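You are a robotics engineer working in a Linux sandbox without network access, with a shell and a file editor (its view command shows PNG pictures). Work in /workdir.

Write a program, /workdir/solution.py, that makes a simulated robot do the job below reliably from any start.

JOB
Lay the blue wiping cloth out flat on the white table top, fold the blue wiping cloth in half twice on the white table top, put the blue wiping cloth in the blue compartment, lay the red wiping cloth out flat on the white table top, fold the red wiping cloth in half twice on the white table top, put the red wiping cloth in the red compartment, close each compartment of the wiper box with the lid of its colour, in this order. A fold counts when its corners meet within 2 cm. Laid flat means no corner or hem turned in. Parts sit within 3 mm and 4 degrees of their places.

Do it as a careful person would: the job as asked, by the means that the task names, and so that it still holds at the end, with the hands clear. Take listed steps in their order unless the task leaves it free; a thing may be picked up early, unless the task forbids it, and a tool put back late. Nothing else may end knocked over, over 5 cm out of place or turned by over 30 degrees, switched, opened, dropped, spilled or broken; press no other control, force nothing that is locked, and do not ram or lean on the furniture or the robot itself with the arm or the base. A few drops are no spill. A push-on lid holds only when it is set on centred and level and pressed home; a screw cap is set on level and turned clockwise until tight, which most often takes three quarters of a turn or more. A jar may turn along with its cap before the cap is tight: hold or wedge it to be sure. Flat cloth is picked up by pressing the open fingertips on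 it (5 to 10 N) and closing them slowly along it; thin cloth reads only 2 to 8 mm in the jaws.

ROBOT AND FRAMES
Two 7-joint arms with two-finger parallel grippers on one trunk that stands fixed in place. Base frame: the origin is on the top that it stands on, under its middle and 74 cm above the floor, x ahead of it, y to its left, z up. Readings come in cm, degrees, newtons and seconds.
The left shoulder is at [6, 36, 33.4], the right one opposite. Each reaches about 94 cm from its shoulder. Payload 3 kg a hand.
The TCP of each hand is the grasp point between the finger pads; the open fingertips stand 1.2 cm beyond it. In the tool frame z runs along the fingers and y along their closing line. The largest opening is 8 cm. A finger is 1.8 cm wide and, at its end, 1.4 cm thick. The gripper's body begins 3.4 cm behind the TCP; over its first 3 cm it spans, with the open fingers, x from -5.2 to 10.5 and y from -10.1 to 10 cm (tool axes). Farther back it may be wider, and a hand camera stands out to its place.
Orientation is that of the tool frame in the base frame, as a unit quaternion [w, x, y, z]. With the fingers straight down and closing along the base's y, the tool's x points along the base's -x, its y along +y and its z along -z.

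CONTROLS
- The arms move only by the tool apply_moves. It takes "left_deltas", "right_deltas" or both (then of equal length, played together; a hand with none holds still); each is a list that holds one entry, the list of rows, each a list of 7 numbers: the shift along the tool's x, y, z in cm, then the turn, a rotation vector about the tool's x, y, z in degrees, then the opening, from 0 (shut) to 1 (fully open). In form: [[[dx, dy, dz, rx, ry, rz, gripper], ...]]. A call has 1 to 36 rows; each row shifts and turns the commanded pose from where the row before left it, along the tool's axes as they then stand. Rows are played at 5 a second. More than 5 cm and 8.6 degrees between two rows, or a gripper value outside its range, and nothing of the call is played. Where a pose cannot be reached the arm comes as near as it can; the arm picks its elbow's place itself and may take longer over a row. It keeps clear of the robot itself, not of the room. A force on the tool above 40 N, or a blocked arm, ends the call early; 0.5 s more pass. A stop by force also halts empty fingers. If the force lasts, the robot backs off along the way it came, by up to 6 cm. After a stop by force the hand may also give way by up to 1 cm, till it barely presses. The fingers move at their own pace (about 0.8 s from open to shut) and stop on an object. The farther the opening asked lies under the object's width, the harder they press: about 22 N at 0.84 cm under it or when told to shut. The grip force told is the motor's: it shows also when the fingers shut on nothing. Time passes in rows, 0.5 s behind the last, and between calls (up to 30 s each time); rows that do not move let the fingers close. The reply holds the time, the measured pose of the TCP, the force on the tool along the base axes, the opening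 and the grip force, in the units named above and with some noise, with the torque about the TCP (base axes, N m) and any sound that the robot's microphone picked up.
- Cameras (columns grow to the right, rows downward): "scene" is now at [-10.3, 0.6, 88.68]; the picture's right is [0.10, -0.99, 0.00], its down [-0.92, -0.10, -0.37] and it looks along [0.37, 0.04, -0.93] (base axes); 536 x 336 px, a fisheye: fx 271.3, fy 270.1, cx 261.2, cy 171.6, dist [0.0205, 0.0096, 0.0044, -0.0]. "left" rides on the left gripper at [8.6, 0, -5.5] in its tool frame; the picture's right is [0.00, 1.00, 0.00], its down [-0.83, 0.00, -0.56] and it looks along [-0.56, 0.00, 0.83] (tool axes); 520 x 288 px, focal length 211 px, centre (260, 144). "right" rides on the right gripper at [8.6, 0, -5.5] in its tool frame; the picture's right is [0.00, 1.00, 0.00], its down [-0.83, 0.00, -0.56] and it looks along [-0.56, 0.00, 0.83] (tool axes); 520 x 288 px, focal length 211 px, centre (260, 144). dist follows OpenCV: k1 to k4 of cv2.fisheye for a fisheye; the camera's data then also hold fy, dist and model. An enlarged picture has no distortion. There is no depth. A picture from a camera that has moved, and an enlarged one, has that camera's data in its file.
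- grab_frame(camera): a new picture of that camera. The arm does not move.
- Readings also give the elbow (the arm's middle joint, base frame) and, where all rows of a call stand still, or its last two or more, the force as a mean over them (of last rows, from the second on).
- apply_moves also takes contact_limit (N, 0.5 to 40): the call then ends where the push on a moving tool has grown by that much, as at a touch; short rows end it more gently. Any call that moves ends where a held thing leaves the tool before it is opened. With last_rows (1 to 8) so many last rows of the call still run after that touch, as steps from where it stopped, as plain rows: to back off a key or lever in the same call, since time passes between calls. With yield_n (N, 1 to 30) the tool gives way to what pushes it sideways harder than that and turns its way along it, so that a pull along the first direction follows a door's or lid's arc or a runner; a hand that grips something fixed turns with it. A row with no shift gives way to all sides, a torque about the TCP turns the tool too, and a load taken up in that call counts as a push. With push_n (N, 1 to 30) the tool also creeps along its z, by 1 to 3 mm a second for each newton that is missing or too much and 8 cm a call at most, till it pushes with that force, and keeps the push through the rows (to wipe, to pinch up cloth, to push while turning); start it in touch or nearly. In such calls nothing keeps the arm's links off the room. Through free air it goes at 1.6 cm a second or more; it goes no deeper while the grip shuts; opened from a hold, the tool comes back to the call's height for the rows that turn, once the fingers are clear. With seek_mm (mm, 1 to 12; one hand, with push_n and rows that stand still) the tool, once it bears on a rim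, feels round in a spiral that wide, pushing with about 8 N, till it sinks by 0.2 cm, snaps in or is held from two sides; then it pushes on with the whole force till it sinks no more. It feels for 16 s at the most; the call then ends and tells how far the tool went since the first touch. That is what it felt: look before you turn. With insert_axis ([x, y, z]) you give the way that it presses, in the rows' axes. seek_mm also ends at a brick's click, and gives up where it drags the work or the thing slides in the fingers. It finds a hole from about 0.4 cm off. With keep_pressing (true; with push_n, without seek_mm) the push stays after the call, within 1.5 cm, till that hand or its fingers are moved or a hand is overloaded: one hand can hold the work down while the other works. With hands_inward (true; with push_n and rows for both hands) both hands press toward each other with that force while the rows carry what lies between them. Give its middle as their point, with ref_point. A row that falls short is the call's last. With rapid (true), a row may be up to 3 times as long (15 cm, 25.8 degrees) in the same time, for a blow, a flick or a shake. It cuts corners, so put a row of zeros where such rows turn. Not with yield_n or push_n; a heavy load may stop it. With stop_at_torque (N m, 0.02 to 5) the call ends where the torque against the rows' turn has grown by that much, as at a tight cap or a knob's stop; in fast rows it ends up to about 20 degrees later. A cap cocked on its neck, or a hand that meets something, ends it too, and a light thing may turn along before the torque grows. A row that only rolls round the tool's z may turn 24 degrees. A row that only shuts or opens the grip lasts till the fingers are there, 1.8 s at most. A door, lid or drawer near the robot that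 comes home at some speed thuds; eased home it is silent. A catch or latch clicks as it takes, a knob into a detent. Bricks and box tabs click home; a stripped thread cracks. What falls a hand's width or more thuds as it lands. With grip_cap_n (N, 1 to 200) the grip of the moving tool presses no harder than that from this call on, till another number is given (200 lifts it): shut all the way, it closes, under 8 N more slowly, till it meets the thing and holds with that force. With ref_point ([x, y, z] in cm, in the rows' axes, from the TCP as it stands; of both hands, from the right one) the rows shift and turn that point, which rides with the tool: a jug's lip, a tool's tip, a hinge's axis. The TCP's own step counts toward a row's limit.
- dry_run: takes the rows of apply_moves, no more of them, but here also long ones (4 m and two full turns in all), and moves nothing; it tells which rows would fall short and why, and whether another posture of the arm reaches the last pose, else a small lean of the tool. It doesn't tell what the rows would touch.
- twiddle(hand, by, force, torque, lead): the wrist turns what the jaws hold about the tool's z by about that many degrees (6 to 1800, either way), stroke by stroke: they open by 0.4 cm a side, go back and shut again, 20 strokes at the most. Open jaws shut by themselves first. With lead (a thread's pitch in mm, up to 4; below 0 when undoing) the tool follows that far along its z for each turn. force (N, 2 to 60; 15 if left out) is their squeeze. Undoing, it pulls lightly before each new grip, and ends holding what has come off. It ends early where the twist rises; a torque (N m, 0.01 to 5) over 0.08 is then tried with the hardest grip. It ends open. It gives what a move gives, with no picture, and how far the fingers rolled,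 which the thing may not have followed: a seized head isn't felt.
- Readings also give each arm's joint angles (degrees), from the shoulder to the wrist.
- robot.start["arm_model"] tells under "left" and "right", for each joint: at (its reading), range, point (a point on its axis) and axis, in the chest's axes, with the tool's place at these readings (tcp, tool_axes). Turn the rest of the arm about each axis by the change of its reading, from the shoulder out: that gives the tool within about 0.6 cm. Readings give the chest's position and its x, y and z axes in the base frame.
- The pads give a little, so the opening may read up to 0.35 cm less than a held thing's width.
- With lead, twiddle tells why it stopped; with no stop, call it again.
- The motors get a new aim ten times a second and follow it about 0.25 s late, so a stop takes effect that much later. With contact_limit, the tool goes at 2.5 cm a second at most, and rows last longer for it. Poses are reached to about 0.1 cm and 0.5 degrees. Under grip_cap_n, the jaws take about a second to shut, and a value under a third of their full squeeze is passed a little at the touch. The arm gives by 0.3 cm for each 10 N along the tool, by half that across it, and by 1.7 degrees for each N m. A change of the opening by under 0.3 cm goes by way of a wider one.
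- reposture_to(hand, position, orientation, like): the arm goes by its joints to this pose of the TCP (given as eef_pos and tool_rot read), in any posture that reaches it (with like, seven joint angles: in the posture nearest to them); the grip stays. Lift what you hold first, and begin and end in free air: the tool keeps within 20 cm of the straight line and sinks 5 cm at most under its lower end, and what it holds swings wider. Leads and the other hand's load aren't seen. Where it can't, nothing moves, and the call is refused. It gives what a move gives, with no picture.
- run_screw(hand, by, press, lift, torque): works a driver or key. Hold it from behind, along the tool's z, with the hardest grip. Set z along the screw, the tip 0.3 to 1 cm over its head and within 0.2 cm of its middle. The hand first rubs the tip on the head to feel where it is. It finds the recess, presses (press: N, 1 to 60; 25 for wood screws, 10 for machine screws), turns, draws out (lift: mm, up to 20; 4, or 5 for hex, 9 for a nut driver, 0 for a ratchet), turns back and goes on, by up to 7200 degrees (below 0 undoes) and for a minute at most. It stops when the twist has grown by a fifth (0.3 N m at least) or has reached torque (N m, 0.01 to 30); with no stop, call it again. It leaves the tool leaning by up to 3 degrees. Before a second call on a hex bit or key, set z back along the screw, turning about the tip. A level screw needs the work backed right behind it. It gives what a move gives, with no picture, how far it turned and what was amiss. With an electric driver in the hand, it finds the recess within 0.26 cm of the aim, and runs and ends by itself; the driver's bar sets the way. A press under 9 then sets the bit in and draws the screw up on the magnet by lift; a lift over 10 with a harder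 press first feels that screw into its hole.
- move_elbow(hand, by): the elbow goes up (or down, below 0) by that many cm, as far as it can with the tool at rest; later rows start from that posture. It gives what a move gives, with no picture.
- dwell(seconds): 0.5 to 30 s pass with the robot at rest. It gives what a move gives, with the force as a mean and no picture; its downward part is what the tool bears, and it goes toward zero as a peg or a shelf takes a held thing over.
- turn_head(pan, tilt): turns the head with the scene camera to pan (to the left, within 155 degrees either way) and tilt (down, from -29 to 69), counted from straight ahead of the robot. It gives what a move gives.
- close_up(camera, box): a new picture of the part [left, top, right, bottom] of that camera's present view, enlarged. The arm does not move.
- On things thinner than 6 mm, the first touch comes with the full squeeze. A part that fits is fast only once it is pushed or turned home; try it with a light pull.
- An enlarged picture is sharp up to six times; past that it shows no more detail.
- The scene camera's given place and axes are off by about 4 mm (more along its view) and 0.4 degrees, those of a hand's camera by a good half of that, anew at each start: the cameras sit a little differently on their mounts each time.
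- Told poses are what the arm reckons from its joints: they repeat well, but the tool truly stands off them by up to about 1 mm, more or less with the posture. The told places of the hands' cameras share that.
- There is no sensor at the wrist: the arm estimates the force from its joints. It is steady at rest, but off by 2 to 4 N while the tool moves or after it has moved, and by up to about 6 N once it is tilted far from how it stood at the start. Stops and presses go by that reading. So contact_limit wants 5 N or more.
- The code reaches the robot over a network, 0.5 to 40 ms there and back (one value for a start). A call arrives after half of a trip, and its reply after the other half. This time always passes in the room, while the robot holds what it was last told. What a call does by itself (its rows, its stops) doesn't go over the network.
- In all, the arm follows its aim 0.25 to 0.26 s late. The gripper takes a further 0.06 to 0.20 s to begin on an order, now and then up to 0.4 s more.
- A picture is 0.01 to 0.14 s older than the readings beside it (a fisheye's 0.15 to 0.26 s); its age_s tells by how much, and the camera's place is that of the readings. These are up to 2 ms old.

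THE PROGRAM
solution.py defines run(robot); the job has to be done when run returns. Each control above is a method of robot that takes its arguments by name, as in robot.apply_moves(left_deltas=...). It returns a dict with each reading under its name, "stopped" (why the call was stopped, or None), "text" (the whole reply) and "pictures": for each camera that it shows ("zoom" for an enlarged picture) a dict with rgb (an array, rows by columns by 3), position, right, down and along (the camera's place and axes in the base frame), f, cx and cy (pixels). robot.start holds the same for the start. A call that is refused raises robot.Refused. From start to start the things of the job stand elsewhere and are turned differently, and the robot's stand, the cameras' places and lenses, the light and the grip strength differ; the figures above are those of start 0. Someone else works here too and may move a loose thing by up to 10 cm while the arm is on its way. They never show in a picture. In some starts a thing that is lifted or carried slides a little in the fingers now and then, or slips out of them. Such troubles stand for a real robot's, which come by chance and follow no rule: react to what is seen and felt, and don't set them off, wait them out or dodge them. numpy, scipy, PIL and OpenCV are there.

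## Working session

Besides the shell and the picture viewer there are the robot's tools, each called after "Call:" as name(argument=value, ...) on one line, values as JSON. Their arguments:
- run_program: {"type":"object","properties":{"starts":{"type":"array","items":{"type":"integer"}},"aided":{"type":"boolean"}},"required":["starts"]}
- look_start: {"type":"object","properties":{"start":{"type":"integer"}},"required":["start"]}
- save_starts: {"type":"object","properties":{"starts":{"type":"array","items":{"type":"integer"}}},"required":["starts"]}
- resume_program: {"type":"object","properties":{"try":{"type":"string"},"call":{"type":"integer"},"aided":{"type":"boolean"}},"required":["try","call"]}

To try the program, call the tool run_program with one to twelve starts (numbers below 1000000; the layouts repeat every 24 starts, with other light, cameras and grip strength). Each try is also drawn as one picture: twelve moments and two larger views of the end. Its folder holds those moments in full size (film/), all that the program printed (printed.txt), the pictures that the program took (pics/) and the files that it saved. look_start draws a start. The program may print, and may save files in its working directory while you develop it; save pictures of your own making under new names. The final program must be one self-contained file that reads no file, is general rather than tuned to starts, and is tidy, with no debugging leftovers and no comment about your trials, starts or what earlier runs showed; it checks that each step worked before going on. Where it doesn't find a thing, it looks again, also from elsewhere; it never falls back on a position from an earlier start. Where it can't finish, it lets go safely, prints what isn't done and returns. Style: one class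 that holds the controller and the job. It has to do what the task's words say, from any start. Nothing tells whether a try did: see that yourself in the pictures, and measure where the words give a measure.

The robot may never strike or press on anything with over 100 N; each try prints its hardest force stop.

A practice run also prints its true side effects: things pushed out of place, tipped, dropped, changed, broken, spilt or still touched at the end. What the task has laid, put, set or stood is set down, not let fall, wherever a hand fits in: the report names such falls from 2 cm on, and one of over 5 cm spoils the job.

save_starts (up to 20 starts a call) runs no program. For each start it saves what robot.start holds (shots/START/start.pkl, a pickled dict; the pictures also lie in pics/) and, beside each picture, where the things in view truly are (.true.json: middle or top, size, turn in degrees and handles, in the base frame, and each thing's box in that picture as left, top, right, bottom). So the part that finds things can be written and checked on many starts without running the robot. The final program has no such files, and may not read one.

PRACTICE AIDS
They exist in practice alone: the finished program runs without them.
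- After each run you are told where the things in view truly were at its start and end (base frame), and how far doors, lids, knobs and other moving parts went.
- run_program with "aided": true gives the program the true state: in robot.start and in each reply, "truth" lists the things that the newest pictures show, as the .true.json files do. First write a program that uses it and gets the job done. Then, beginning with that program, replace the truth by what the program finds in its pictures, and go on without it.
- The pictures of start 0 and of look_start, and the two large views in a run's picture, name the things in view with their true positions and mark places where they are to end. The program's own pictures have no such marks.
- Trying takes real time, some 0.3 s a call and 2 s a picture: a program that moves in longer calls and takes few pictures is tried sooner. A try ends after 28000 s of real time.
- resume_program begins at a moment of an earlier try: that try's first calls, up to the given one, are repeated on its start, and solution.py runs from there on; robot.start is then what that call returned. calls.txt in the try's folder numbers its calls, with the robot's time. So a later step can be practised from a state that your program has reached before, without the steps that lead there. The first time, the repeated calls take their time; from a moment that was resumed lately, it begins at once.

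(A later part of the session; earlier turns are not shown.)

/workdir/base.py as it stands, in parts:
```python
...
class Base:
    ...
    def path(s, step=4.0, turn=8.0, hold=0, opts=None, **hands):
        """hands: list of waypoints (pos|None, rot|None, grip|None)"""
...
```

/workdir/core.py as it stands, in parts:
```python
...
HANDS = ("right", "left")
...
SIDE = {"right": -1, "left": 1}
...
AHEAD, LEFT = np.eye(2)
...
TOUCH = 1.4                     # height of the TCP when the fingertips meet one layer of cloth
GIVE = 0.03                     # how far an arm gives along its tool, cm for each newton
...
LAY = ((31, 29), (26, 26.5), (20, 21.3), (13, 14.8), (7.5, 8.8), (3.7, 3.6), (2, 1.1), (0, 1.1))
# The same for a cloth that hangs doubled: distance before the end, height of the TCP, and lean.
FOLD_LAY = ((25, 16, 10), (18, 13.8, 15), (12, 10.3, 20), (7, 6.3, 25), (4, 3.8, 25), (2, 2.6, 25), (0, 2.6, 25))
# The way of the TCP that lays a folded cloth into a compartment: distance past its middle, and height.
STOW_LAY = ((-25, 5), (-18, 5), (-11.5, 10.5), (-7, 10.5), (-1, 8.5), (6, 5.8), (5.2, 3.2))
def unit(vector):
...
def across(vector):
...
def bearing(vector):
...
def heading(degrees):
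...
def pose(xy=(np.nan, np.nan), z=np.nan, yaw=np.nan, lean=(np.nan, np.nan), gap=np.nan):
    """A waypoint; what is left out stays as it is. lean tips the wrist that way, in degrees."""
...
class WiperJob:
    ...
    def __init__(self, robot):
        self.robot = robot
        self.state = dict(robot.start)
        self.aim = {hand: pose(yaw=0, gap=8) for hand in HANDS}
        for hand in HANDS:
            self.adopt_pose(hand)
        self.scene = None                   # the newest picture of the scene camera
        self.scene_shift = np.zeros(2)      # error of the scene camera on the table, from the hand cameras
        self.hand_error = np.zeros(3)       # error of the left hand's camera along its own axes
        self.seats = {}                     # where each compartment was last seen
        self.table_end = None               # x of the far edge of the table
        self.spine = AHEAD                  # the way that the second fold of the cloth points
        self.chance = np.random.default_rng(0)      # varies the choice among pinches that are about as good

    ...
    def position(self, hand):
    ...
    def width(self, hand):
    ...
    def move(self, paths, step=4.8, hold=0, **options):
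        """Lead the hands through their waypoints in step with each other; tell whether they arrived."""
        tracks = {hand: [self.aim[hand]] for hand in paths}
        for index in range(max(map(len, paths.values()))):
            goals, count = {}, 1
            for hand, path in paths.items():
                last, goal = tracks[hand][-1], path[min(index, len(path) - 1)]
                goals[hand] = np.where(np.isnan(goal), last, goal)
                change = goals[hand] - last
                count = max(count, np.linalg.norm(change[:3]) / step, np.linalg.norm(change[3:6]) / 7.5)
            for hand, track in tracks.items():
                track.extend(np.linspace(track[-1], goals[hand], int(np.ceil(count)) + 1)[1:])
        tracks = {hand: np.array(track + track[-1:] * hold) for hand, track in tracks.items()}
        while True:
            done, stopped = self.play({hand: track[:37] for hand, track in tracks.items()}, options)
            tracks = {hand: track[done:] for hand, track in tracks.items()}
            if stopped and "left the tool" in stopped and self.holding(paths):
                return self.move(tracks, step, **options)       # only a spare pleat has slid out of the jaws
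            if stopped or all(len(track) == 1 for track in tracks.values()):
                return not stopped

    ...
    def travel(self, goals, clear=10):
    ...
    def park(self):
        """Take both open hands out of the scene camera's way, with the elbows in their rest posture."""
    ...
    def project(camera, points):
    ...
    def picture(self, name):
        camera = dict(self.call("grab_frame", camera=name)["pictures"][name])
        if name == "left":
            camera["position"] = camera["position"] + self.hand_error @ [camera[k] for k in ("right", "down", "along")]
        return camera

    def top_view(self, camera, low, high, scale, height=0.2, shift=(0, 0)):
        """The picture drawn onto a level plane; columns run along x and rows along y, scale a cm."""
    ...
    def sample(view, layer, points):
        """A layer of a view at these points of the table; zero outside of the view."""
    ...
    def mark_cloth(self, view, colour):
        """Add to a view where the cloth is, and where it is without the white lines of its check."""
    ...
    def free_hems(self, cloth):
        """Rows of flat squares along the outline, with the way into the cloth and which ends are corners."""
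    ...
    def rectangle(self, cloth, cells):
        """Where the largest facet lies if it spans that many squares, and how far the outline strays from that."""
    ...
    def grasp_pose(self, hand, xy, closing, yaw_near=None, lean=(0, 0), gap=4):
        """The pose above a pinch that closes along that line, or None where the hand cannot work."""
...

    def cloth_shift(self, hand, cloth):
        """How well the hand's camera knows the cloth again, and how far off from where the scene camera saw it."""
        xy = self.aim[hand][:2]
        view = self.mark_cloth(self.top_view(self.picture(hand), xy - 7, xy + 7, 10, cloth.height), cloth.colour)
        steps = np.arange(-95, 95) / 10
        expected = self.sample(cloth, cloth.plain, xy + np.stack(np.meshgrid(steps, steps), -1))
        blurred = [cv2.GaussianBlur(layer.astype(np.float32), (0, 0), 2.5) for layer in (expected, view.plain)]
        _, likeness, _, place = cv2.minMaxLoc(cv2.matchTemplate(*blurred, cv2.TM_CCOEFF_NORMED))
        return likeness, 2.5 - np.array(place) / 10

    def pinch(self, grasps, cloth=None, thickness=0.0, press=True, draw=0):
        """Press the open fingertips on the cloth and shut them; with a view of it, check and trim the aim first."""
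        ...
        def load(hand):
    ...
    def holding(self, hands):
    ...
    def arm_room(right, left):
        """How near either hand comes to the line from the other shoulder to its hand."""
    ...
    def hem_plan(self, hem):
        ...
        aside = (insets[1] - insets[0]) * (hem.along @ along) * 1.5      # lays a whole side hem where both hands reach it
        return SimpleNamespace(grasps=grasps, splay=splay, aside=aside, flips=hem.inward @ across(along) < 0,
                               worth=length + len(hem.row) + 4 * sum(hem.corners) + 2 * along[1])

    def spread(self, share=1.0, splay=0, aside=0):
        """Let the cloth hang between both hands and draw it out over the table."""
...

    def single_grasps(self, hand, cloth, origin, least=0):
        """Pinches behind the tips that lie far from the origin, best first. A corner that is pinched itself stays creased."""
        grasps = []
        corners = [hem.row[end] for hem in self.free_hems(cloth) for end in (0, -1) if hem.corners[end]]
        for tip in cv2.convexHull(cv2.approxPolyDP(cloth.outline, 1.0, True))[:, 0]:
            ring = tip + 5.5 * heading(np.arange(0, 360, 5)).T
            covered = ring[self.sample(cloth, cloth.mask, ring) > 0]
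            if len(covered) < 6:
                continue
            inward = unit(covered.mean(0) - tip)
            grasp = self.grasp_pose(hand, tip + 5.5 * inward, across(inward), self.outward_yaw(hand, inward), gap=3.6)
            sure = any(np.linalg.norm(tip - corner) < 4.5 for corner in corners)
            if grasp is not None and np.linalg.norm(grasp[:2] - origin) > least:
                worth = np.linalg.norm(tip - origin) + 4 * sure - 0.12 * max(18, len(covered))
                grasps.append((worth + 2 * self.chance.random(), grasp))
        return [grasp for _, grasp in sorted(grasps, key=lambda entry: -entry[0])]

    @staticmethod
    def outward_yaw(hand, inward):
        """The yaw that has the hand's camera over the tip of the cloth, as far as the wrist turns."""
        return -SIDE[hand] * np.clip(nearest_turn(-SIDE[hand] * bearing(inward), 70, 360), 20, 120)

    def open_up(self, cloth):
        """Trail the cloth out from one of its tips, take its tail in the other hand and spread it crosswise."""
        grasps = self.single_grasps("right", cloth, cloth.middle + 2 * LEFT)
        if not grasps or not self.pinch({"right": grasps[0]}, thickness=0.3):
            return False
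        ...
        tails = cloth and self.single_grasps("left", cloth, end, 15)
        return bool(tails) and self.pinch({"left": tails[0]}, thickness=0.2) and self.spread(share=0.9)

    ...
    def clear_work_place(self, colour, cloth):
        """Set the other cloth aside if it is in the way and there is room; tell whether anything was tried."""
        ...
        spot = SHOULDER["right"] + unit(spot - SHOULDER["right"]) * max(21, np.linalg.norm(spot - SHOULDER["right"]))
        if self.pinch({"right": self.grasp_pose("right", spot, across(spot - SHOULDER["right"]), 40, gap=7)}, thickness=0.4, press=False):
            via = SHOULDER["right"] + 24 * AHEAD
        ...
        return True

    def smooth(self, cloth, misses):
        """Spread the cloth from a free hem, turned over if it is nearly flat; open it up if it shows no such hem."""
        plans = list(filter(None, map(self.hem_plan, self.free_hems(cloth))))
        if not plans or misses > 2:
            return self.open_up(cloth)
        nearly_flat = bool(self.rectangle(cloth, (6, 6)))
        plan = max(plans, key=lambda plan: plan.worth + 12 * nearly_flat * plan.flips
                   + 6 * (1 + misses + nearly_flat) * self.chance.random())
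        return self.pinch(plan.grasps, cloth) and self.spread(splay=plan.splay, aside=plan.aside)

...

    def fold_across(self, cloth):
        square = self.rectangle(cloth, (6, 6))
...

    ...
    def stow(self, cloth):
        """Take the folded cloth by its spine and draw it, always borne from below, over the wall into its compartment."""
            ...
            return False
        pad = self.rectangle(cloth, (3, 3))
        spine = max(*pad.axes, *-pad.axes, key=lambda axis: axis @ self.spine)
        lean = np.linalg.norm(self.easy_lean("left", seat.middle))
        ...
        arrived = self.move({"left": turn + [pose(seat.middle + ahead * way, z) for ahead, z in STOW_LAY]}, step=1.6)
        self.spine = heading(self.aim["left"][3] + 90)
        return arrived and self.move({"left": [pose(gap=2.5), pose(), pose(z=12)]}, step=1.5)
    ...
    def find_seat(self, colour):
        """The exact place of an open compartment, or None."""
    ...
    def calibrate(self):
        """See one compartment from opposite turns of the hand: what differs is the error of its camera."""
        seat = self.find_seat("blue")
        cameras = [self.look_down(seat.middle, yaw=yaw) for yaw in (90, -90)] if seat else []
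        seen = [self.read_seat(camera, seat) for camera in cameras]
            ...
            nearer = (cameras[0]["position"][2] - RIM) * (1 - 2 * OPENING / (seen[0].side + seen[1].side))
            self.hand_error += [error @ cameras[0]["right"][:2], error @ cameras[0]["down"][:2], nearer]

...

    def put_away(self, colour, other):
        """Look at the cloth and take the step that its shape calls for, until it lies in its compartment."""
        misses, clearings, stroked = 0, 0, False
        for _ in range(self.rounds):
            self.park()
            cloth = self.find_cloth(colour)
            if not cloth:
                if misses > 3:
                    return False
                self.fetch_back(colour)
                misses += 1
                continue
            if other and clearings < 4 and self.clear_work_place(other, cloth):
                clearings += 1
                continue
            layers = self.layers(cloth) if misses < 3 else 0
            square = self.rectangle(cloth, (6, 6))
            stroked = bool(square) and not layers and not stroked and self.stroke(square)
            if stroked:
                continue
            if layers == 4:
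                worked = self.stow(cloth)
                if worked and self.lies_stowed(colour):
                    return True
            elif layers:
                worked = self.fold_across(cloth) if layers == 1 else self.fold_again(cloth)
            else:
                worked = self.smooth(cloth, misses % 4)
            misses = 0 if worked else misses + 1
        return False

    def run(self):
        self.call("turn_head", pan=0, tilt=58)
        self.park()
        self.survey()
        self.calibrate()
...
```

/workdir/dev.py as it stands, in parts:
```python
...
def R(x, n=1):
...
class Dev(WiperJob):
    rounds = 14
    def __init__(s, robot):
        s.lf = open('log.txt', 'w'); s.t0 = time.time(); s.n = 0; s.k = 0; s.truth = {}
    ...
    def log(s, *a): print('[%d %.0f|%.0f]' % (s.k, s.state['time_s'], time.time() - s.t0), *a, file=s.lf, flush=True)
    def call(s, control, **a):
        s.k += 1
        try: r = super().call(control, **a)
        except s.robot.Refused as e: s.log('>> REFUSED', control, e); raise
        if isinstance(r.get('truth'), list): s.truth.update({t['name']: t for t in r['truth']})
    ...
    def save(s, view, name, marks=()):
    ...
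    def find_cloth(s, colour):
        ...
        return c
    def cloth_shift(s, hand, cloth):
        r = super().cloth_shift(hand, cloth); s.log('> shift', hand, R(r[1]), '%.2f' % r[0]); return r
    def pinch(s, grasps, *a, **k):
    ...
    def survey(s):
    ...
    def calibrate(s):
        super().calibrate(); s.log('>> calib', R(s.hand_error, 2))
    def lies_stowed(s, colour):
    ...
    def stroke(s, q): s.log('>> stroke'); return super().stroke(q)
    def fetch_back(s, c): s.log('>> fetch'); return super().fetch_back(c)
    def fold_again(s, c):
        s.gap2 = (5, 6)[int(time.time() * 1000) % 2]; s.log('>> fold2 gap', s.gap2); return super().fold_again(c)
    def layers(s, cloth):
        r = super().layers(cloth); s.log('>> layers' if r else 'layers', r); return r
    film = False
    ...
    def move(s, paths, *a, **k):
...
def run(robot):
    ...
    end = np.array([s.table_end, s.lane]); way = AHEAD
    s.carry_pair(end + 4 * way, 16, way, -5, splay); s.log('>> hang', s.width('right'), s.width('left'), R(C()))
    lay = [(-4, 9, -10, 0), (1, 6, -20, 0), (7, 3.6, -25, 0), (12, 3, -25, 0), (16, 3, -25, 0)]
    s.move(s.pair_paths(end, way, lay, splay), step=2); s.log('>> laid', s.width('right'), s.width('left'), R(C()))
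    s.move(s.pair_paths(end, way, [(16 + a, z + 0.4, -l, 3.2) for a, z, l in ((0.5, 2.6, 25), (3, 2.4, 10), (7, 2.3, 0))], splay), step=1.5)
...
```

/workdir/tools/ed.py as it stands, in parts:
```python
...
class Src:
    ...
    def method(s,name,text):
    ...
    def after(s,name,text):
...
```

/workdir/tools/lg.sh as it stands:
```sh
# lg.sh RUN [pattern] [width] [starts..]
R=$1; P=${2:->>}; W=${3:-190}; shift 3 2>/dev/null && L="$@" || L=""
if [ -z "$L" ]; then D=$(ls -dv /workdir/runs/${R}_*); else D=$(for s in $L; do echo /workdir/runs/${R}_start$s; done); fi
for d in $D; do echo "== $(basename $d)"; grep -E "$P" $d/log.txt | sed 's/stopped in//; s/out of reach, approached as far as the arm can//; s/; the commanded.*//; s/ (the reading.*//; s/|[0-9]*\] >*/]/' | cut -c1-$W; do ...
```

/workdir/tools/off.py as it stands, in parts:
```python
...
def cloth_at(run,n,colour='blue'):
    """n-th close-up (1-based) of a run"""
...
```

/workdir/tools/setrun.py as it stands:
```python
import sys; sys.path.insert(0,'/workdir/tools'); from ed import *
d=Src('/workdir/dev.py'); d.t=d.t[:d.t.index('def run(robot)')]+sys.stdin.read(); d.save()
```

View /workdir/view/a.png

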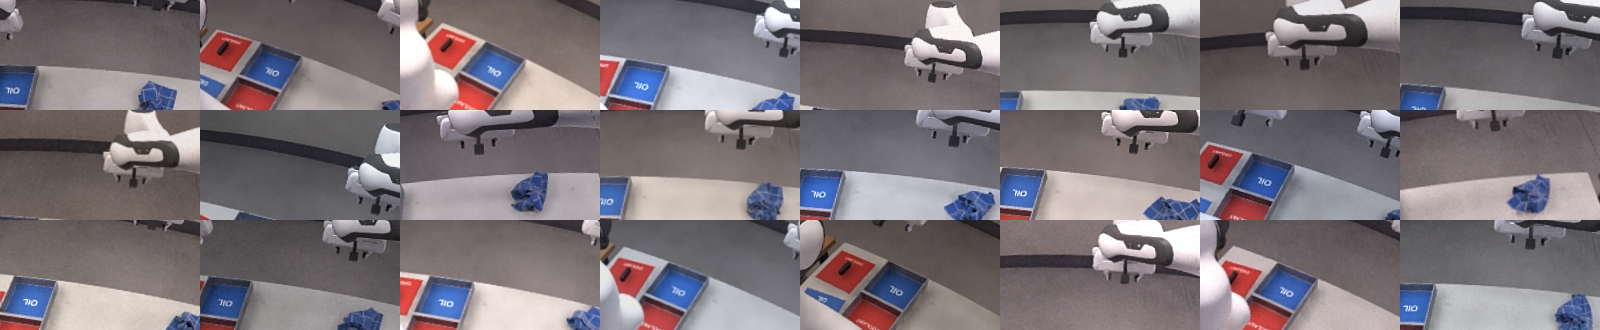

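```bash
cd /workdir && cat > /tmp/t.py <<'EOF'
import sys; sys.path.insert(0,'/workdir/tools'); from off import *
for st in (1,3,4,7,9,18):
  out=[]
  for h in ('left','right'):
    r=[]
    for f in sorted(glob.glob(f'/workdir/runs/030_start{st}/pics/*_{h}.png'))[:7]:
        c=load(f)
        if c['rgb'].shape[1]!=520: continue
        # TCP in camera: tool offset [-8.6,0,5.5]
        d=8.6*.56+5.5*.83; row=int(c['cy']+c['f']*(8.6*.83-5.5*.56)/d)
        band=c['rgb'][row-12:row+25].astype(np.float32).mean(2); band=np.abs(cv2.Sobel(np.log(band+10),-1,1,0))
        m=cv2.matchTemplate(band[:,110:-110],band[:,::-1][:,140:-140].copy(),cv2.TM_CCOEFF_NORMED)[0]
        axis=(520-1)/2+(m.argmax()-30)/2
        r.append('%.2f(%.1f)'%(-(axis-c['cx'])/c['f']*d,m.max()))
    out.append(' '.join(r))
  print(st,c['cx'],c['f'],*out,sep=' | ')
EOF
python3 /tmp/t.py; grep calib runs/030_*/log.txt | cut -c10-70; grep -h shift runs/030_start4/log.txt | head -8
```

```text
1 | 260.0 | 211.1 | -0.04(0.9) -0.04(0.9) -0.04(0.9) -0.02(0.8) -0.04(0.5) -0.04(0.7) -0.04(0.8) | 0.02(0.7) 0.02(0.6) 0.02(0.7) 0.02(0.8) 0.02(0.8) 0.02(0.6) 0.02(0.7)
3 | 260.0 | 211.1 | 0.11(0.6) 0.11(0.9) 0.11(0.9) 0.11(0.9) 0.11(0.7) 0.11(0.8) 0.11(0.8) | 0.13(0.8) 0.13(0.6) 0.11(0.7) 0.13(0.7) 0.13(0.8) 0.13(0.5)
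4 | 260.0 | 211.1 | 0.11(0.6) 0.11(0.8) 0.11(0.8) 0.11(0.8) 0.11(0.8) 0.11(0.8) 0.11(0.8) | -0.16(0.8) -0.13(0.5) -0.13(0.8) -0.13(0.7) -0.13(0.6) -0.13(0.7) -0.13(0.7)
7 | 260.0 | 211.1 | -0.02(0.8) -0.02(0.9) -0.02(0.8) -0.02(0.9) -0.02(0.8) | -0.13(0.8) -0.13(0.7)
9 | 260.0 | 211.1 | 0.16(0.8) 0.16(0.9) 0.13(0.8) 0.16(0.8) 0.16(0.6) 0.16(0.6) 0.16(0.7) | 0.02(0.8) 0.04(0.7) 0.04(0.8) 0.04(0.6) 0.04(0.9) 0.04(0.8) 0.04(0.8)
18 | 260.0 | 211.1 | 0.09(0.9) 0.09(0.8) 0.07(0.8) 0.09(0.9) 0.07(0.8) 0.09(0.6) | -0.13(0.8) -0.13(0.7) -0.13(0.6)
start1/log.txt:[9 19|27] >> calib [-0.01,0.07,-0.66]
start18/log.txt:[9 21|32] >> calib [0.14,-0.07,-0.39]
start3/log.txt:[9 19|30] >> calib [0.11,0.04,-0.1]
start4/log.txt:[9 20|29] >> calib [0.13,0.11,-0.1]
start7/log.txt:[9 19|28] >> calib [0.03,-0.1,-0.58]
start9/log.txt:[9 19|27] >> calib [0.16,0.13,0.2]
[46 94|301] > shift right [-0.5,-0.5] 0.96
[47 94|302] > shift left [-0.3,-0.4] 0.92
[59 117|371] > shift right [0.0,-0.3] 0.94
[60 117|372] > shift left [0.0,-0.3] 1.00
[74 143|431] > shift right [0.2,-0.2] 0.88
[75 143|432] > shift left [-0.1,-0.1] 0.98
[89 169|524] > shift right [-0.3,-0.2] 0.94
[90 169|525] > shift left [-0.1,0.1] 0.95
```

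```bash
cd /workdir && cp core.py old/core_030.py && python3 - <<'EOF'
import sys; sys.path.insert(0,'tools'); from ed import *
s=Src()
s.rep("""        self.hand_error = np.zeros(3)       # error of the left hand's camera along its own axes
""","""        self.hand_errors = {hand: np.zeros(3) for hand in HANDS}    # of each hand's camera, along its own axes
""")
s.rep("""        if name == "left":
            camera["position"] = camera["position"] + self.hand_error @ [camera[k] for k in ("right", "down", "along")]
        return camera
""","""        axes = [camera[key] for key in ("right", "down", "along")]
        camera["position"] = camera["position"] + self.hand_errors.get(name, np.zeros(3)) @ axes
        return camera

    def centre_camera(self, hand):
        \"\"\"The two fingers mirror each other: where their axis lies in the picture tells how far aside the camera sits.\"\"\"
        camera = self.picture(hand)
        column, row = self.project(camera, self.position(hand))
        band = camera["rgb"][int(row) - 12:int(row) + 25].astype(np.float32).mean(2)
        edges = np.abs(cv2.Sobel(np.log(band + 10), -1, 1, 0))
        match = cv2.matchTemplate(edges[:, 110:-110], cv2.flip(edges[:, 140:-140], 1), cv2.TM_CCOEFF_NORMED)
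        axis = (edges.shape[1] - 1 + match.argmax() - 30) / 2
        depth = (self.position(hand) - camera["position"]) @ camera["along"]
        self.hand_errors[hand][0] += (column - axis) * depth / camera["f"]
""")
s.rep("self.hand_error += [","self.hand_errors[\"left\"] += [")
s.rep("""        seat = self.find_seat("blue")
""","""        for hand in HANDS:
            self.centre_camera(hand)
        seat = self.find_seat("blue")
""")
s.method('cloth_shift','''
    def cloth_shift(self, hand, cloth):
        """How well the hand's camera knows the cloth again, and how far off from where the scene camera saw it."""
        xy = self.aim[hand][:2]
        view = self.mark_cloth(self.top_view(self.picture(hand), xy - 7, xy + 6.95, 10, cloth.height), cloth.colour)
        expected = cv2.getRectSubPix(cloth.plain.astype(np.float32), (190, 190), tuple((xy - 0.05 - cloth.low) * 10))
        blurred = [cv2.GaussianBlur(layer.astype(np.float32), (0, 0), 2.5) for layer in (expected, view.plain)]
        match = cv2.resize(cv2.matchTemplate(*blurred, cv2.TM_CCOEFF_NORMED), (255, 255), interpolation=cv2.INTER_CUBIC)
        _, likeness, _, place = cv2.minMaxLoc(match)
        return likeness, (127 - np.array(place)) / 50
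''')
s.method('pinch','''
    def pinch(self, grasps, cloth=None, thickness=0.0, force=8, draw=0):
        """Press the open fingertips on the cloth and shut them; with a view of it, check and trim the aim first."""
        if not self.travel(grasps):
            return False
        spots = {hand: grasp[:2] for hand, grasp in grasps.items()}
        if cloth:
            sightings = {hand: self.cloth_shift(hand, cloth) for hand in grasps}
            best, shift = max(sightings.values(), key=lambda sighting: sighting[0])
            if best < 0.7 or min(likeness for likeness, _ in sightings.values()) < 0.55:
                return False
            for hand, (likeness, own_shift) in sightings.items():
                closing = across(heading(grasps[hand][3]))
                spots[hand] = spots[hand] + shift + (likeness > 0.9) * (own_shift - shift) @ closing * closing
            self.scene_shift = np.clip(self.scene_shift + 0.5 * shift, -2, 2)
        hover = TOUCH + thickness + 0.8
        self.move({hand: [pose(xy, hover + 2), pose(z=hover)] for hand, xy in spots.items()}, step=3, hold=1)
        spots = {hand: xy + np.clip(xy - self.position(hand)[:2], -0.3, 0.3) for hand, xy in spots.items()}
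        self.press(spots, force)
        for _ in range(4):
            if self.move({hand: [pose(spots[hand] + draw, gap=0)] for hand in grasps}, step=0.3):
                break
            self.move({hand: [pose(z=self.position(hand)[2] + 0.1, gap=0)] for hand in grasps})
        self.move({hand: [pose(z=self.position(hand)[2] + 1.5, gap=0)] for hand in grasps})
        return self.holding(grasps)
''')
s.method('press','''
    def press(self, spots, force):
        """Lower hands that hover just over these spots until each bears on the cloth with about that force."""
        def load(hand):
            give = self.position(hand)[2] - self.aim[hand][2]
            return (give / GIVE + self.state[hand + "_wrist_force"][2]) / 2

        wanted = {hand: force + np.clip(load(hand), -4, 4) for hand in spots}
        steps = {hand: 0.8 if load(hand) < 5 else 0 for hand in spots}
        for _ in range(6):
            self.move({hand: [pose(xy, max(0.8, self.aim[hand][2] - steps[hand]))] for hand, xy in spots.items()}, step=0.3)
            steps = {hand: (wanted[hand] - load(hand)) * GIVE * 1.2 for hand in spots}
            if all(abs(step) < 0.08 for step in steps.values()):
                break
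''')
s.rep("count = max(count, np.linalg.norm(change[:3]) / step, np.linalg.norm(change[3:6]) / 7.5)",
      "count = max(count, np.linalg.norm(change[:3]) / step, np.linalg.norm(change[3:6]) / 7.5,\n                            -change[6] / (2.5 * step))")
s.rep("thickness=0.4, press=False","thickness=0.4, force=3")
s.method('pair_paths','''
    def lead_pair(self, stations, splay=0, **options):
        """Lead both hands, as far apart as they are, through poses of their middle; at a yaw of 0 they stand abreast."""
        apart = self.aim["left"][:2] - self.aim["right"][:2]
        half = np.linalg.norm(apart) / 2 - 0.05
        paths = {hand: [] for hand in HANDS}
        for station, hand in product(stations, HANDS):
            outward = SIDE[hand] * across(heading(station[3]))
            yaw = self.aim[hand][3] + station[3] - bearing(-across(apart))
            paths[hand].append(pose(station[:2] + half * outward, station[2], yaw, station[4:6] + splay * outward, station[6]))
        return self.move(paths, **options)
''')
s.method('carry_pair','''
    def carry_pair(self, goal, splay=0):
        """Lift what both hands hold and carry it, evenly taut, to that pose of their middle."""
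        start = (self.aim["left"] + self.aim["right"]) / 2
        start[3] = bearing(across(self.aim["right"][:2] - self.aim["left"][:2]))
        stations = np.linspace(start, goal, 7)
        stations[:, :2] = start[:2] + np.linspace(0, 1, 7)[:, None] ** 1.5 * (goal - start)[:2]
        stations[:, 2] = np.interp(range(7), [0, 4], [start[2], goal[2]])
        return self.lead_pair(stations[1:], splay, hold=3) and self.holding(HANDS)

    def release_pair(self, station, way, splay=0):
        """Open both hands and move them on, so that the rear fingers stroke the pinched edge flat."""
        return self.lead_pair([pose(station[:2] + ahead * way, station[2] - lower, station[3], share * station[4:6], 3.2)
                               for ahead, lower, share in ((0.5, 0, 1), (3, 0.2, 0.4), (6, 0.3, 0))], splay, step=1.3)

    def draw_in(self, length, height, y, splay=0, turn=0):
        """Let that length of cloth hang just past the table's far edge and draw it in: the edge wipes its hems out."""
        edge = np.array([self.table_end, y])
        if not self.carry_pair(pose(edge + 4 * AHEAD, length + 3.5, 0, (-10, 0), 0), splay):
            return False
        ramp = ((4, 0.65 * length), (-0.1 * length, 0.4 * length), (-0.5 * length, height + 0.08 * length))
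        stations = [pose(edge + x * AHEAD, z, 0, (-20, 0), 0) for x, z in ramp]
        if turn:
            pivot = edge - (length - 2) * AHEAD - 14 * LEFT
            stations += [pose(pivot + 14 * across(heading(yaw)), height, yaw, -20 * heading(yaw), 0)
                         for yaw in np.linspace(0, turn, 5)]
        else:
            stations += [pose(edge - (length - 1.5) * AHEAD, height, 0, (-20, 0), 0)]
        stations += [stations[-1] + pose(-6 * heading(turn), 0, 0, (0, 0), 0)]
        return self.lead_pair(stations, splay, step=2.5) and self.release_pair(stations[-1], -heading(turn), splay)
''')
s.method('spread','''
    def spread_crosswise(self):
        """Lay down what hangs between both hands, away from the robot, so that its free hems come to face the robot."""
        apart = np.linalg.norm(self.aim["left"][:2] - self.aim["right"][:2])
        lean = np.interp(apart, [28, 40], [20, 32])
        stations = [pose((self.table_end - 9 - before, self.lane + 1), 1.3 + height, 0,
                         (np.interp(height, [14, 26], [20, lean]), 0), 0) for before, height in 0.9 * np.array(LAY)]
        return (self.carry_pair(stations[0] + pose((0, 0), 3, 0, (0, 0), 0)) and self.lead_pair(stations, step=3)
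                and self.release_pair(stations[-1], AHEAD))
''')
s.rep("self.outward_yaw(hand, inward), gap=3.6)","self.outward_yaw(hand, inward), gap=4.6)")
s.rep("""        if not grasps or not self.pinch({"right": grasps[0]}, thickness=0.3):""","""        if not self.pinch_tip("right", grasps):""")
s.rep("""        return bool(tails) and self.pinch({"left": tails[0]}, thickness=0.2) and self.spread(share=0.9)""","""        return self.pinch_tip("left", tails) and self.spread_crosswise()""")
s.after('outward_yaw','''
    def pinch_tip(self, hand, grasps):
        """Take the best of these pinches, and try it again with wider jaws if they come up empty."""
        return bool(grasps) and any(self.pinch({hand: np.r_[grasps[0][:6], gap]}, thickness=0.2) for gap in (4.6, 6.5))
''')
s.rep(", self.outward_yaw(hand, inward), gap=4.6)",", self.outward_yaw(hand, inward))")
s.rep("self.spread(splay=plan.splay, aside=plan.aside)","self.draw_in(27, 2.4, self.lane + 1 + plan.aside, plan.splay)")
s.method('fold','''
    def fold(self, cloth, layers):
        """Lift the cloth by both ends of its middle line and lay the two hanging halves down together."""
        if layers == 1:
            shape = self.rectangle(cloth, (6, 6))
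            crease, reach, gap, splay = max(shape.axes, key=lambda axis: abs(axis[1])), 13.2, 4, 0
        else:
            shape = self.rectangle(cloth, (6, 3))
            crease, reach, gap, splay = shape.axes[1], 6.1, self.gap2, 16
        crease = crease * np.sign(crease[1])
        grasps = {hand: self.grasp_pose(hand, shape.middle + reach * SIDE[hand] * crease, across(crease),
                                        bearing(crease) - 90 - 90 * SIDE[hand], splay * SIDE[hand] * crease, gap)
                  for hand in HANDS}
        if any(grasp is None for grasp in grasps.values()) or not self.pinch(grasps, cloth, 0.2 * (layers - 1), 10):
            return False
        self.spine = -AHEAD
        if layers == 1:     # the strip is turned so that both hands reach its own middle line
            return self.draw_in(13, 2.6, self.lane + 6, turn=45)
        return self.draw_in(13, 3, self.lane, splay)
''')
s.method('fold_across',''); s.method('fold_again','')
s.rep("worked = self.fold_across(cloth) if layers == 1 else self.fold_again(cloth)","worked = self.fold(cloth, layers)")
s.rep("""# The same for a cloth that hangs doubled: distance before the end, height of the TCP, and lean.
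FOLD_LAY = ((25, 16, 10), (18, 13.8, 15), (12, 10.3, 20), (7, 6.3, 25), (4, 3.8, 25), (2, 2.6, 25), (0, 2.6, 25))
""","")
s.rep("stroked = bool(square) and not layers and","stroked = bool(square) and square.lack < 2.6 and not layers and")
s.save()
d=Src('/workdir/dev.py')
d.rep("R(s.hand_error, 2)","R(list(s.hand_errors.values()), 2)")
d.rep("""    def fold_again(s, c):
        s.gap2 = (5, 6)[int(time.time() * 1000) % 2]; s.log('>> fold2 gap', s.gap2); return super().fold_again(c)
""","""    folding = None
    def corners(s): return np.array(s.truth[s.folding + ' wiping cloth']['own_corners'])
    def fold(s, c, n):
        s.gap2 = (4.8, 5.2, 5.6)[int(time.time() * 1000) % 3]; s.log('>> fold%d' % n, s.gap2 if n == 2 else '')
        if s.truth: s.folding = c.colour; s.c0 = s.corners()
        try: return super().fold(c, n)
        finally: s.folding = None
    def carry_pair(s, *a):
        if s.folding:
            cr = unit(s.position('left')[:2] - s.position('right')[:2]); m = (s.position('left') + s.position('right'))[:2] / 2
            s.log('> drawn', R((s.c0[:, :2] - m) @ across(cr)), R((s.c0[:, :2] - m) @ cr), R((s.corners()[:, :2] - m) @ across(cr)), R((s.corners()[:, :2] - m) @ cr))
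        r = super().carry_pair(*a)
        if s.folding: s.log('> hang', s.width('right'), s.width('left'), R(s.corners()))
        return r
""")
d.rep("        s.k += 1\n","        s.k += 1\n        if s.state['time_s'] > s.cap: raise TimeoutError\n")
d.rep("    rounds = 14\n","    rounds = 40; cap = 1e9\n")
d.rep("s.log('>> layers' if r else 'layers', r)","s.log('layers', r)")
d.rep("R(r[1]), '%.2f'","R(r[1], 2), '%.2f'")
d.save()
EOF
python3 tools/setrun.py <<'EOF'
def run(robot):
    s = Dev(robot); s.cap = 300; s.park(); s.survey()
    for h in HANDS: s.centre_camera(h)
    s.log('>> cal', R(list(s.hand_errors.values()), 2))
    try:
        s.smooth(s.find_cloth('blue'), 0); s.put_away('blue', 'red')
    except TimeoutError: pass
EOF
```

```text
(no output)
```

Call:
resume_program(try="026_start7", call=70, aided=true)

```text
start 7: the program ran to its end; ended at 301 s after 91 calls; force stops 5, the hardest at 40 N; side effects: wiper blue is still touched; picture: runs/039_start7/film.png
truly, at the start (base frame, cm): blue wiping cloth middle [48.4, -18.8, 1.7], its own corners [[48.5, -18.3, 0.1], [43.3, -11.8, 2.5], [46.1, -21.9, 3.9], [55.1, -26.7, 0.1]], 23% lying open; white table top top [19.5, 11.0, 0.0], turned 90.0 degrees; blue compartment top [48.3, 39.0, 0.4], turned 90.0 degrees; red wiping cloth middle [25.3, -14.1, 1.6], its own corners [[24.2, -23.5, 0.1], [27.6, -15.6, 0.1], [33.2, -4.1, 1.4], [15.5, -16.0, 0.3]], 24% lying open; red compartment top [28.7, 39.0, 0.4], turned 90.0 degrees; blue lid middle [17.5, 63.5, 1.8], turned -13.0 degrees; red lid middle [49.3, 62.2, 1.8], turned 87.0 degrees
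truly, at the end (base frame, cm): blue wiping cloth middle [53.9, -0.9, 0.9], its own corners [[61.0, -15.4, 0.2], [43.5, 6.7, 0.2], [46.1, 11.0, 1.6], [55.0, -9.9, 0.1]], 34% lying open; white table top top [19.5, 11.0, 0.0], turned 90.0 degrees; blue compartment top [48.3, 39.0, 0.4], turned 90.0 degrees; red wiping cloth middle [47.2, -43.4, 1.5], its own corners [[41.1, -48.9, 0.1], [42.1, -34.1, 0.3], [57.5, -45.9, 0.6], [40.7, -42.9, 0.3]], 25% lying open; red compartment top [28.7, 39.0, 0.4], turned 90.0 degrees; red lid middle [49.3, 62.2, 1.8], turned 87.0 degrees; wiper box middle [38.5, 39.0, 2.5], turned 90.0 degrees
```

```bash
cd /workdir; bash tools/lg.sh 039 '>>|drawn|hang' 150 | sed 's/ \[\[.*\]\]$//' | grep -v seat; python3 tools/ov.py 039 190
```

```text
== 039_start7
[4 138] cal
[6 138] see v01 area 426 [18] (6, 3) lack 0.7 exc 0.3 open 0.51 top 1.2 pair 0.4 all 29.7 [[48.3,-16.2,0.5],[25.7,3.1,0.1],[25.6,2.9,0.2],[47.9,-16.2,
[15 154] pinch True r [53,-2,139] w0.19 l [37,11,-41] w0.23
[21 171] see v02 area 403 [16] (6, 3) lack 1.3 exc 1.3 open 0.51 top 1.7 pair 6.5 all 30.3 [[43.2,-12.9,0.1],[38.5,15.9,1.1],[33.3,15.7,0.1],[37.9,-9.
[21 171] fold2 4.8
[28 181] STOP  row 1 (right hand): the force on the tool passed its limit at 40 N
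[29 183] STOP  row 2 (right hand): the force on the tool passed its limit at 40 N
[30 184] STOP  row 2 (right hand): the force on the tool passed its limit at 40 N
[31 185] STOP  row 2 (right hand): the force on the tool passed its limit at 40 N
[32 186] STOP  row 1 (right hand): the force on the tool passed its limit at 40 N
[35 189] pinch False r [27,-0,9] w0.30 l [39,2,-171] w0.00
[40 197] see v03 area 383 [6, 5] (3, 3) lack 2.3 exc 6.5 open 0.47 top 3.2 pair 6.4 all 30.3 [[40.2,-14.0,0.1],[35.0,15.0,1.0],[29.0,14.2,0.1],[35.9,-
[46 208] pinch True r [35,-10,138] w0.23
[50 218] see v04 area 271 [5] open 0.38 top 4.5 pair 8.5 all 23.1
[57 230] pinch True l [46,-7,-60] w0.23
[63 243] see v05 area 248 [1, 1] open 0.32 top 4.5 pair 8.8 all 28.9
[69 258] pinch True r [56,-11,128] w0.61
[73 268] see v06 area 208 [1] open 0.28 top 5.0 pair 7.7 all 28.9
[80 280] pinch True l [51,-7,-145] w0.23
[87 295] see v07 area 263 [1, 1] open 0.34 top 4.0 pair 8.0 all 30.4
```

View /workdir/view/a.png

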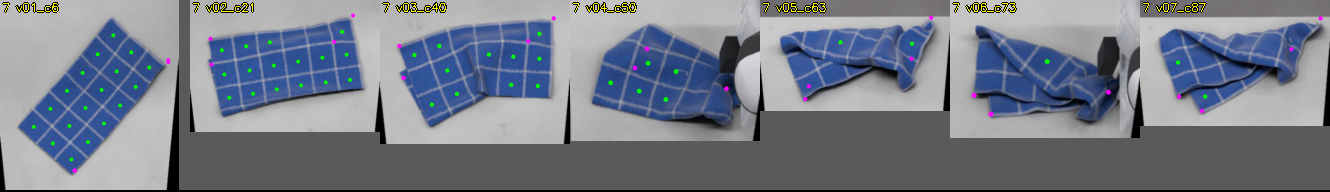

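```bash
cd /workdir && bash tools/lg.sh 039 '^\[(1[0-8]|2[5-8]) ' 120 | grep app
```

```text
[10 144]app r [53.47,-3.19,2.39] F [2.0,0.0,-2.0] w 3.95 q [15,38,18,118,-19,27,-92]
[10 144]app l [37.95,10.4,2.11] F [-0.0,1.0,0.0] w 3.95 q [24,22,8,151,-30,5,20]
[11 145]app r [53.39,-3.17,1.66] F [0.0,-0.0,-1.0] w 3.95 q [15,39,18,118,-20,26,-92]
[11 145]app l [38.13,10.22,1.44] F [-1.0,2.0,5.0] w 3.95 q [25,24,7,150,-30,4,21]
[12 146]app r [53.41,-3.18,1.46] F [1.0,-1.0,1.0] w 3.95 q [15,39,18,118,-20,26,-92]
[12 146]app l [38.17,10.19,1.42] F [-2.0,2.0,8.0] w 3.95 q [25,24,7,150,-30,4,20]
[13 146]app r [53.42,-3.18,1.45] F [-0.0,-1.0,3.0] w 3.95 q [15,39,18,118,-20,26,-92]
[13 146]app l [38.17,10.19,1.41] F [-1.0,2.0,9.0] w 3.95 q [24,24,8,150,-30,4,20]
[14 154]app r [53.46,-3.11,1.45] F [0.0,1.0,4.0] w 0.19 q [15,39,18,118,-20,26,-92]
[14 154]app l [38.2,10.16,1.46] F [2.0,-0.0,8.0] w 0.23 q [26,24,7,150,-30,4,21]
[15 154]app r [53.36,-3.2,3.1] F [1.0,2.0,-2.0] w 0.19 q [14,37,19,119,-19,28,-93]
[15 154]app l [38.14,10.23,2.8] F [2.0,0.0,0.0] w 0.23 q [23,21,10,151,-29,6,19]
[16 158]app r [65.53,-10.86,30.71] F [2.0,1.0,-1.0] w 0.19 q [7,14,17,108,-7,48,-63]
[16 158]app l [65.37,9.24,30.43] F [0.0,1.0,1.0] w 0.23 q [1,15,25,107,-12,49,-57]
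[17 163]app r [30.17,-10.67,2.51] F [1.0,-0.0,-2.0] w 0.19 q [105,35,-53,166,-28,-24,-2]
[17 163]app l [29.85,9.33,2.33] F [1.0,1.0,-1.0] w 0.23 q [49,19,-6,150,-117,11,70]
[18 165]app r [24.16,-10.56,2.22] F [0.0,1.0,-2.0] w 3.19 q [50,17,-9,164,-51,-6,2]
[18 165]app l [23.88,9.26,2.0] F [-0.0,0.0,-0.0] w 3.23 q [40,19,0,160,-66,-2,18]
[25 178]app r [27.77,-0.61,2.55] F [2.0,1.0,-2.0] w 4.79 q [87,26,-34,148,-69,-2,118]
[25 178]app l [39.62,1.34,2.32] F [1.0,2.0,0.0] w 4.83 q [2,36,37,131,-20,32,-118]
[26 179]app r [27.63,-0.64,1.79] F [1.0,1.0,-0.0] w 4.79 q [92,29,-37,148,-65,-6,116]
[26 179]app l [39.73,1.26,1.59] F [2.0,1.0,2.0] w 4.83 q [2,38,36,130,-20,32,-118]
[27 180]app r [27.6,-0.61,1.65] F [1.0,2.0,1.0] w 4.79 q [94,30,-38,149,-60,-6,112]
[27 180]app l [39.79,1.21,1.55] F [1.0,3.0,10.0] w 4.83 q [3,38,36,130,-20,31,-118]
[28 181]app r [27.52,-0.63,1.62] F [2.0,-1.0,2.0] w 4.79 q [94,30,-38,149,-60,-6,112]
[28 181]app l [39.81,1.2,1.58] F [2.0,1.0,0.0] w 4.83 q [3,38,36,130,-20,31,-118]
```

```bash
cd /workdir && python3 - <<'EOF'
import sys; sys.path.insert(0,'tools'); from ed import *
s=Src()
s.rep("self.spine = AHEAD                  # the way that the second fold of the cloth points","self.held_edge = np.zeros(2)        # the way that the edge last held points, as the cloth was laid down")
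s.rep("pose(spots[hand] + draw, gap=0)","pose(spots[hand] + draw, self.aim[hand][2] + 0.03, gap=0)")
s.rep("""so that the rear fingers stroke the pinched edge flat.\"\"\"
""","""so that the rear fingers stroke the pinched edge flat.\"\"\"
        self.held_edge = way
""")
s.rep("        self.spine = -AHEAD\n","")
s.rep("axis @ self.spine","axis @ self.held_edge")
s.rep("""self.spine = heading(self.aim["left"][3] + 90)""","""self.held_edge = heading(self.aim["left"][3] + 90)""")
s.rep("stations += [pose(edge - (length - 1.5) * AHEAD, height, 0, (-20, 0), 0)]","stations += [pose(edge - (length - 1.5) * AHEAD, height, 0, (length - 35, 0), 0)]")
s.rep("""        return SimpleNamespace(grasps=grasps, splay=splay, aside=aside, flips=hem.inward @ across(along) < 0,
                               worth=length + len(hem.row) + 4 * sum(hem.corners) + 2 * along[1])""",
"""        worth = length + len(hem.row) + 4 * sum(hem.corners) + 2 * along[1] + 5 * hem.inward @ self.held_edge
        return SimpleNamespace(grasps=grasps, splay=splay, aside=aside, worth=worth)""")
s.method('smooth','''
    def smooth(self, cloth, misses):
        """Spread the cloth from a free hem, by choice the one across from the last; else open it up."""
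        plans = list(filter(None, map(self.hem_plan, self.free_hems(cloth))))
        if not plans or misses > 2:
            return self.open_up(cloth)
        plan = max(plans, key=lambda plan: plan.worth + 8 * (1 + misses) * self.chance.random())
        return self.pinch(plan.grasps, cloth) and self.draw_in(27, 2.4, self.lane + 1 + plan.aside, plan.splay)
''')
s.method('single_grasps','''
    def single_grasps(self, hand, cloth, origin, least=0):
        """Pinches behind the tips that lie far from the origin, best first. A corner that is pinched itself stays creased."""
        grasps = []
        corners = [hem.row[end] for hem in self.free_hems(cloth) for end in (0, -1) if hem.corners[end]]
        for tip in cv2.convexHull(cv2.approxPolyDP(cloth.outline, 1.0, True))[:, 0]:
            ring = tip + 5.5 * heading(np.arange(0, 360, 5)).T
            covered = ring[self.sample(cloth, cloth.mask, ring) > 0]
            if len(covered) < 6:
                continue
            inward = unit(covered.mean(0) - tip)
            spot = tip + 5.5 * inward
            # Cloth rises between the fingers best when they close along its weave.
            weave = [axis for facet in cloth.facets for axis in facet.axes
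                     if np.linalg.norm(facet.middles - spot, axis=1).min() < 5]
            closing = max(weave, key=lambda axis: abs(axis @ across(inward)), default=across(inward))
            grasp = self.grasp_pose(hand, spot, closing, self.outward_yaw(hand, inward))
            sure = any(np.linalg.norm(tip - corner) < 4.5 for corner in corners)
            if grasp is not None and np.linalg.norm(spot - origin) > least:
                worth = np.linalg.norm(tip - origin) + 4 * sure - 0.12 * max(18, len(covered))
                grasps.append((worth + 2 * self.chance.random(), grasp))
        return [grasp for _, grasp in sorted(grasps, key=lambda entry: -entry[0])]
''')
s.rep("for gap in (4.6, 6.5)","for gap in (4, 5.2, 7)")
s.rep("cloth.middle + 2 * LEFT)","cloth.middle + 2 * (self.held_edge - LEFT if self.was_pad(cloth) else LEFT))")
s.rep("self.was_pad(cloth)","self.rectangle(cloth, (3, 3))")
s.rep("""        if any(grasp is None for grasp in grasps.values()) or not self.pinch(grasps, cloth, 0.2 * (layers - 1), 10):
            return False
""","""        if any(grasp is None for grasp in grasps.values()) or self.arm_room(*(grasps[hand][:2] for hand in HANDS)) < 11:
            return False
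        if not self.pinch(grasps, cloth, 0.2 * (layers - 1), 10):
            return False
""")
s.method('put_away','''
    def put_away(self, colour, other):
        """Look at the cloth and take the step that its shape calls for, until it lies in its compartment."""
        misses, clearings, stroked, made = 0, 0, False, 1
        for _ in range(self.rounds):
            self.park()
            cloth = self.find_cloth(colour)
            if not cloth:
                if misses > 3:
                    return False
                self.fetch_back(colour)
                misses, made = misses + 1, 1
                continue
            if other and clearings < 4 and self.clear_work_place(other, cloth):
                clearings += 1
                continue
            layers = self.layers(cloth)
            if layers > made or misses > 2:     # a shape counts only if the steps before have led to it
                layers = 0
            square = self.rectangle(cloth, (6, 6))
            stroked = bool(square) and square.lack < 2.6 and not layers and not stroked and self.stroke(square)
            if stroked:
                continue
            made = max(1, 2 * layers)
            if layers == 4:
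                worked = self.stow(cloth)
                if worked and self.lies_stowed(colour):
                    return True
            elif layers:
                worked = self.fold(cloth, layers)
            else:
                worked = self.smooth(cloth, misses % 4)
            misses = 0 if worked else misses + 1
        return False
''')
s.save()
d=Src('/workdir/dev.py')
d.rep("s.log('> drawn'","s.log('> drawn'")
d.save()
EOF
python3 tools/setrun.py <<'EOF'
def run(robot):
    s = Dev(robot); s.cap = 640
    try: s.run()
    except TimeoutError: pass
EOF
python3 - <<'EOF'
import sys; sys.path.insert(0,'/workdir/tools'); from off import *
J.held_edge=np.zeros(2)
for n in (1,2,3,5): c=cloth_at('030_start4',n); print(np.round(J.single_grasps('right',c,c.middle)[0]), [round(p.worth) for p in filter(None,map(J.hem_plan,J.free_hems(c)))])
EOF
```

```text
[ 45. -13.  10. -36.   0.   0.   4.] []
[ 43.  -8.  10. -18.   0.   0.   4.] []
[ 49.  10.  10. -22.   0.   0.   4.] [24]
[56. 11. 10. 92.  0.  0.  4.] [24, 39, 35]
```

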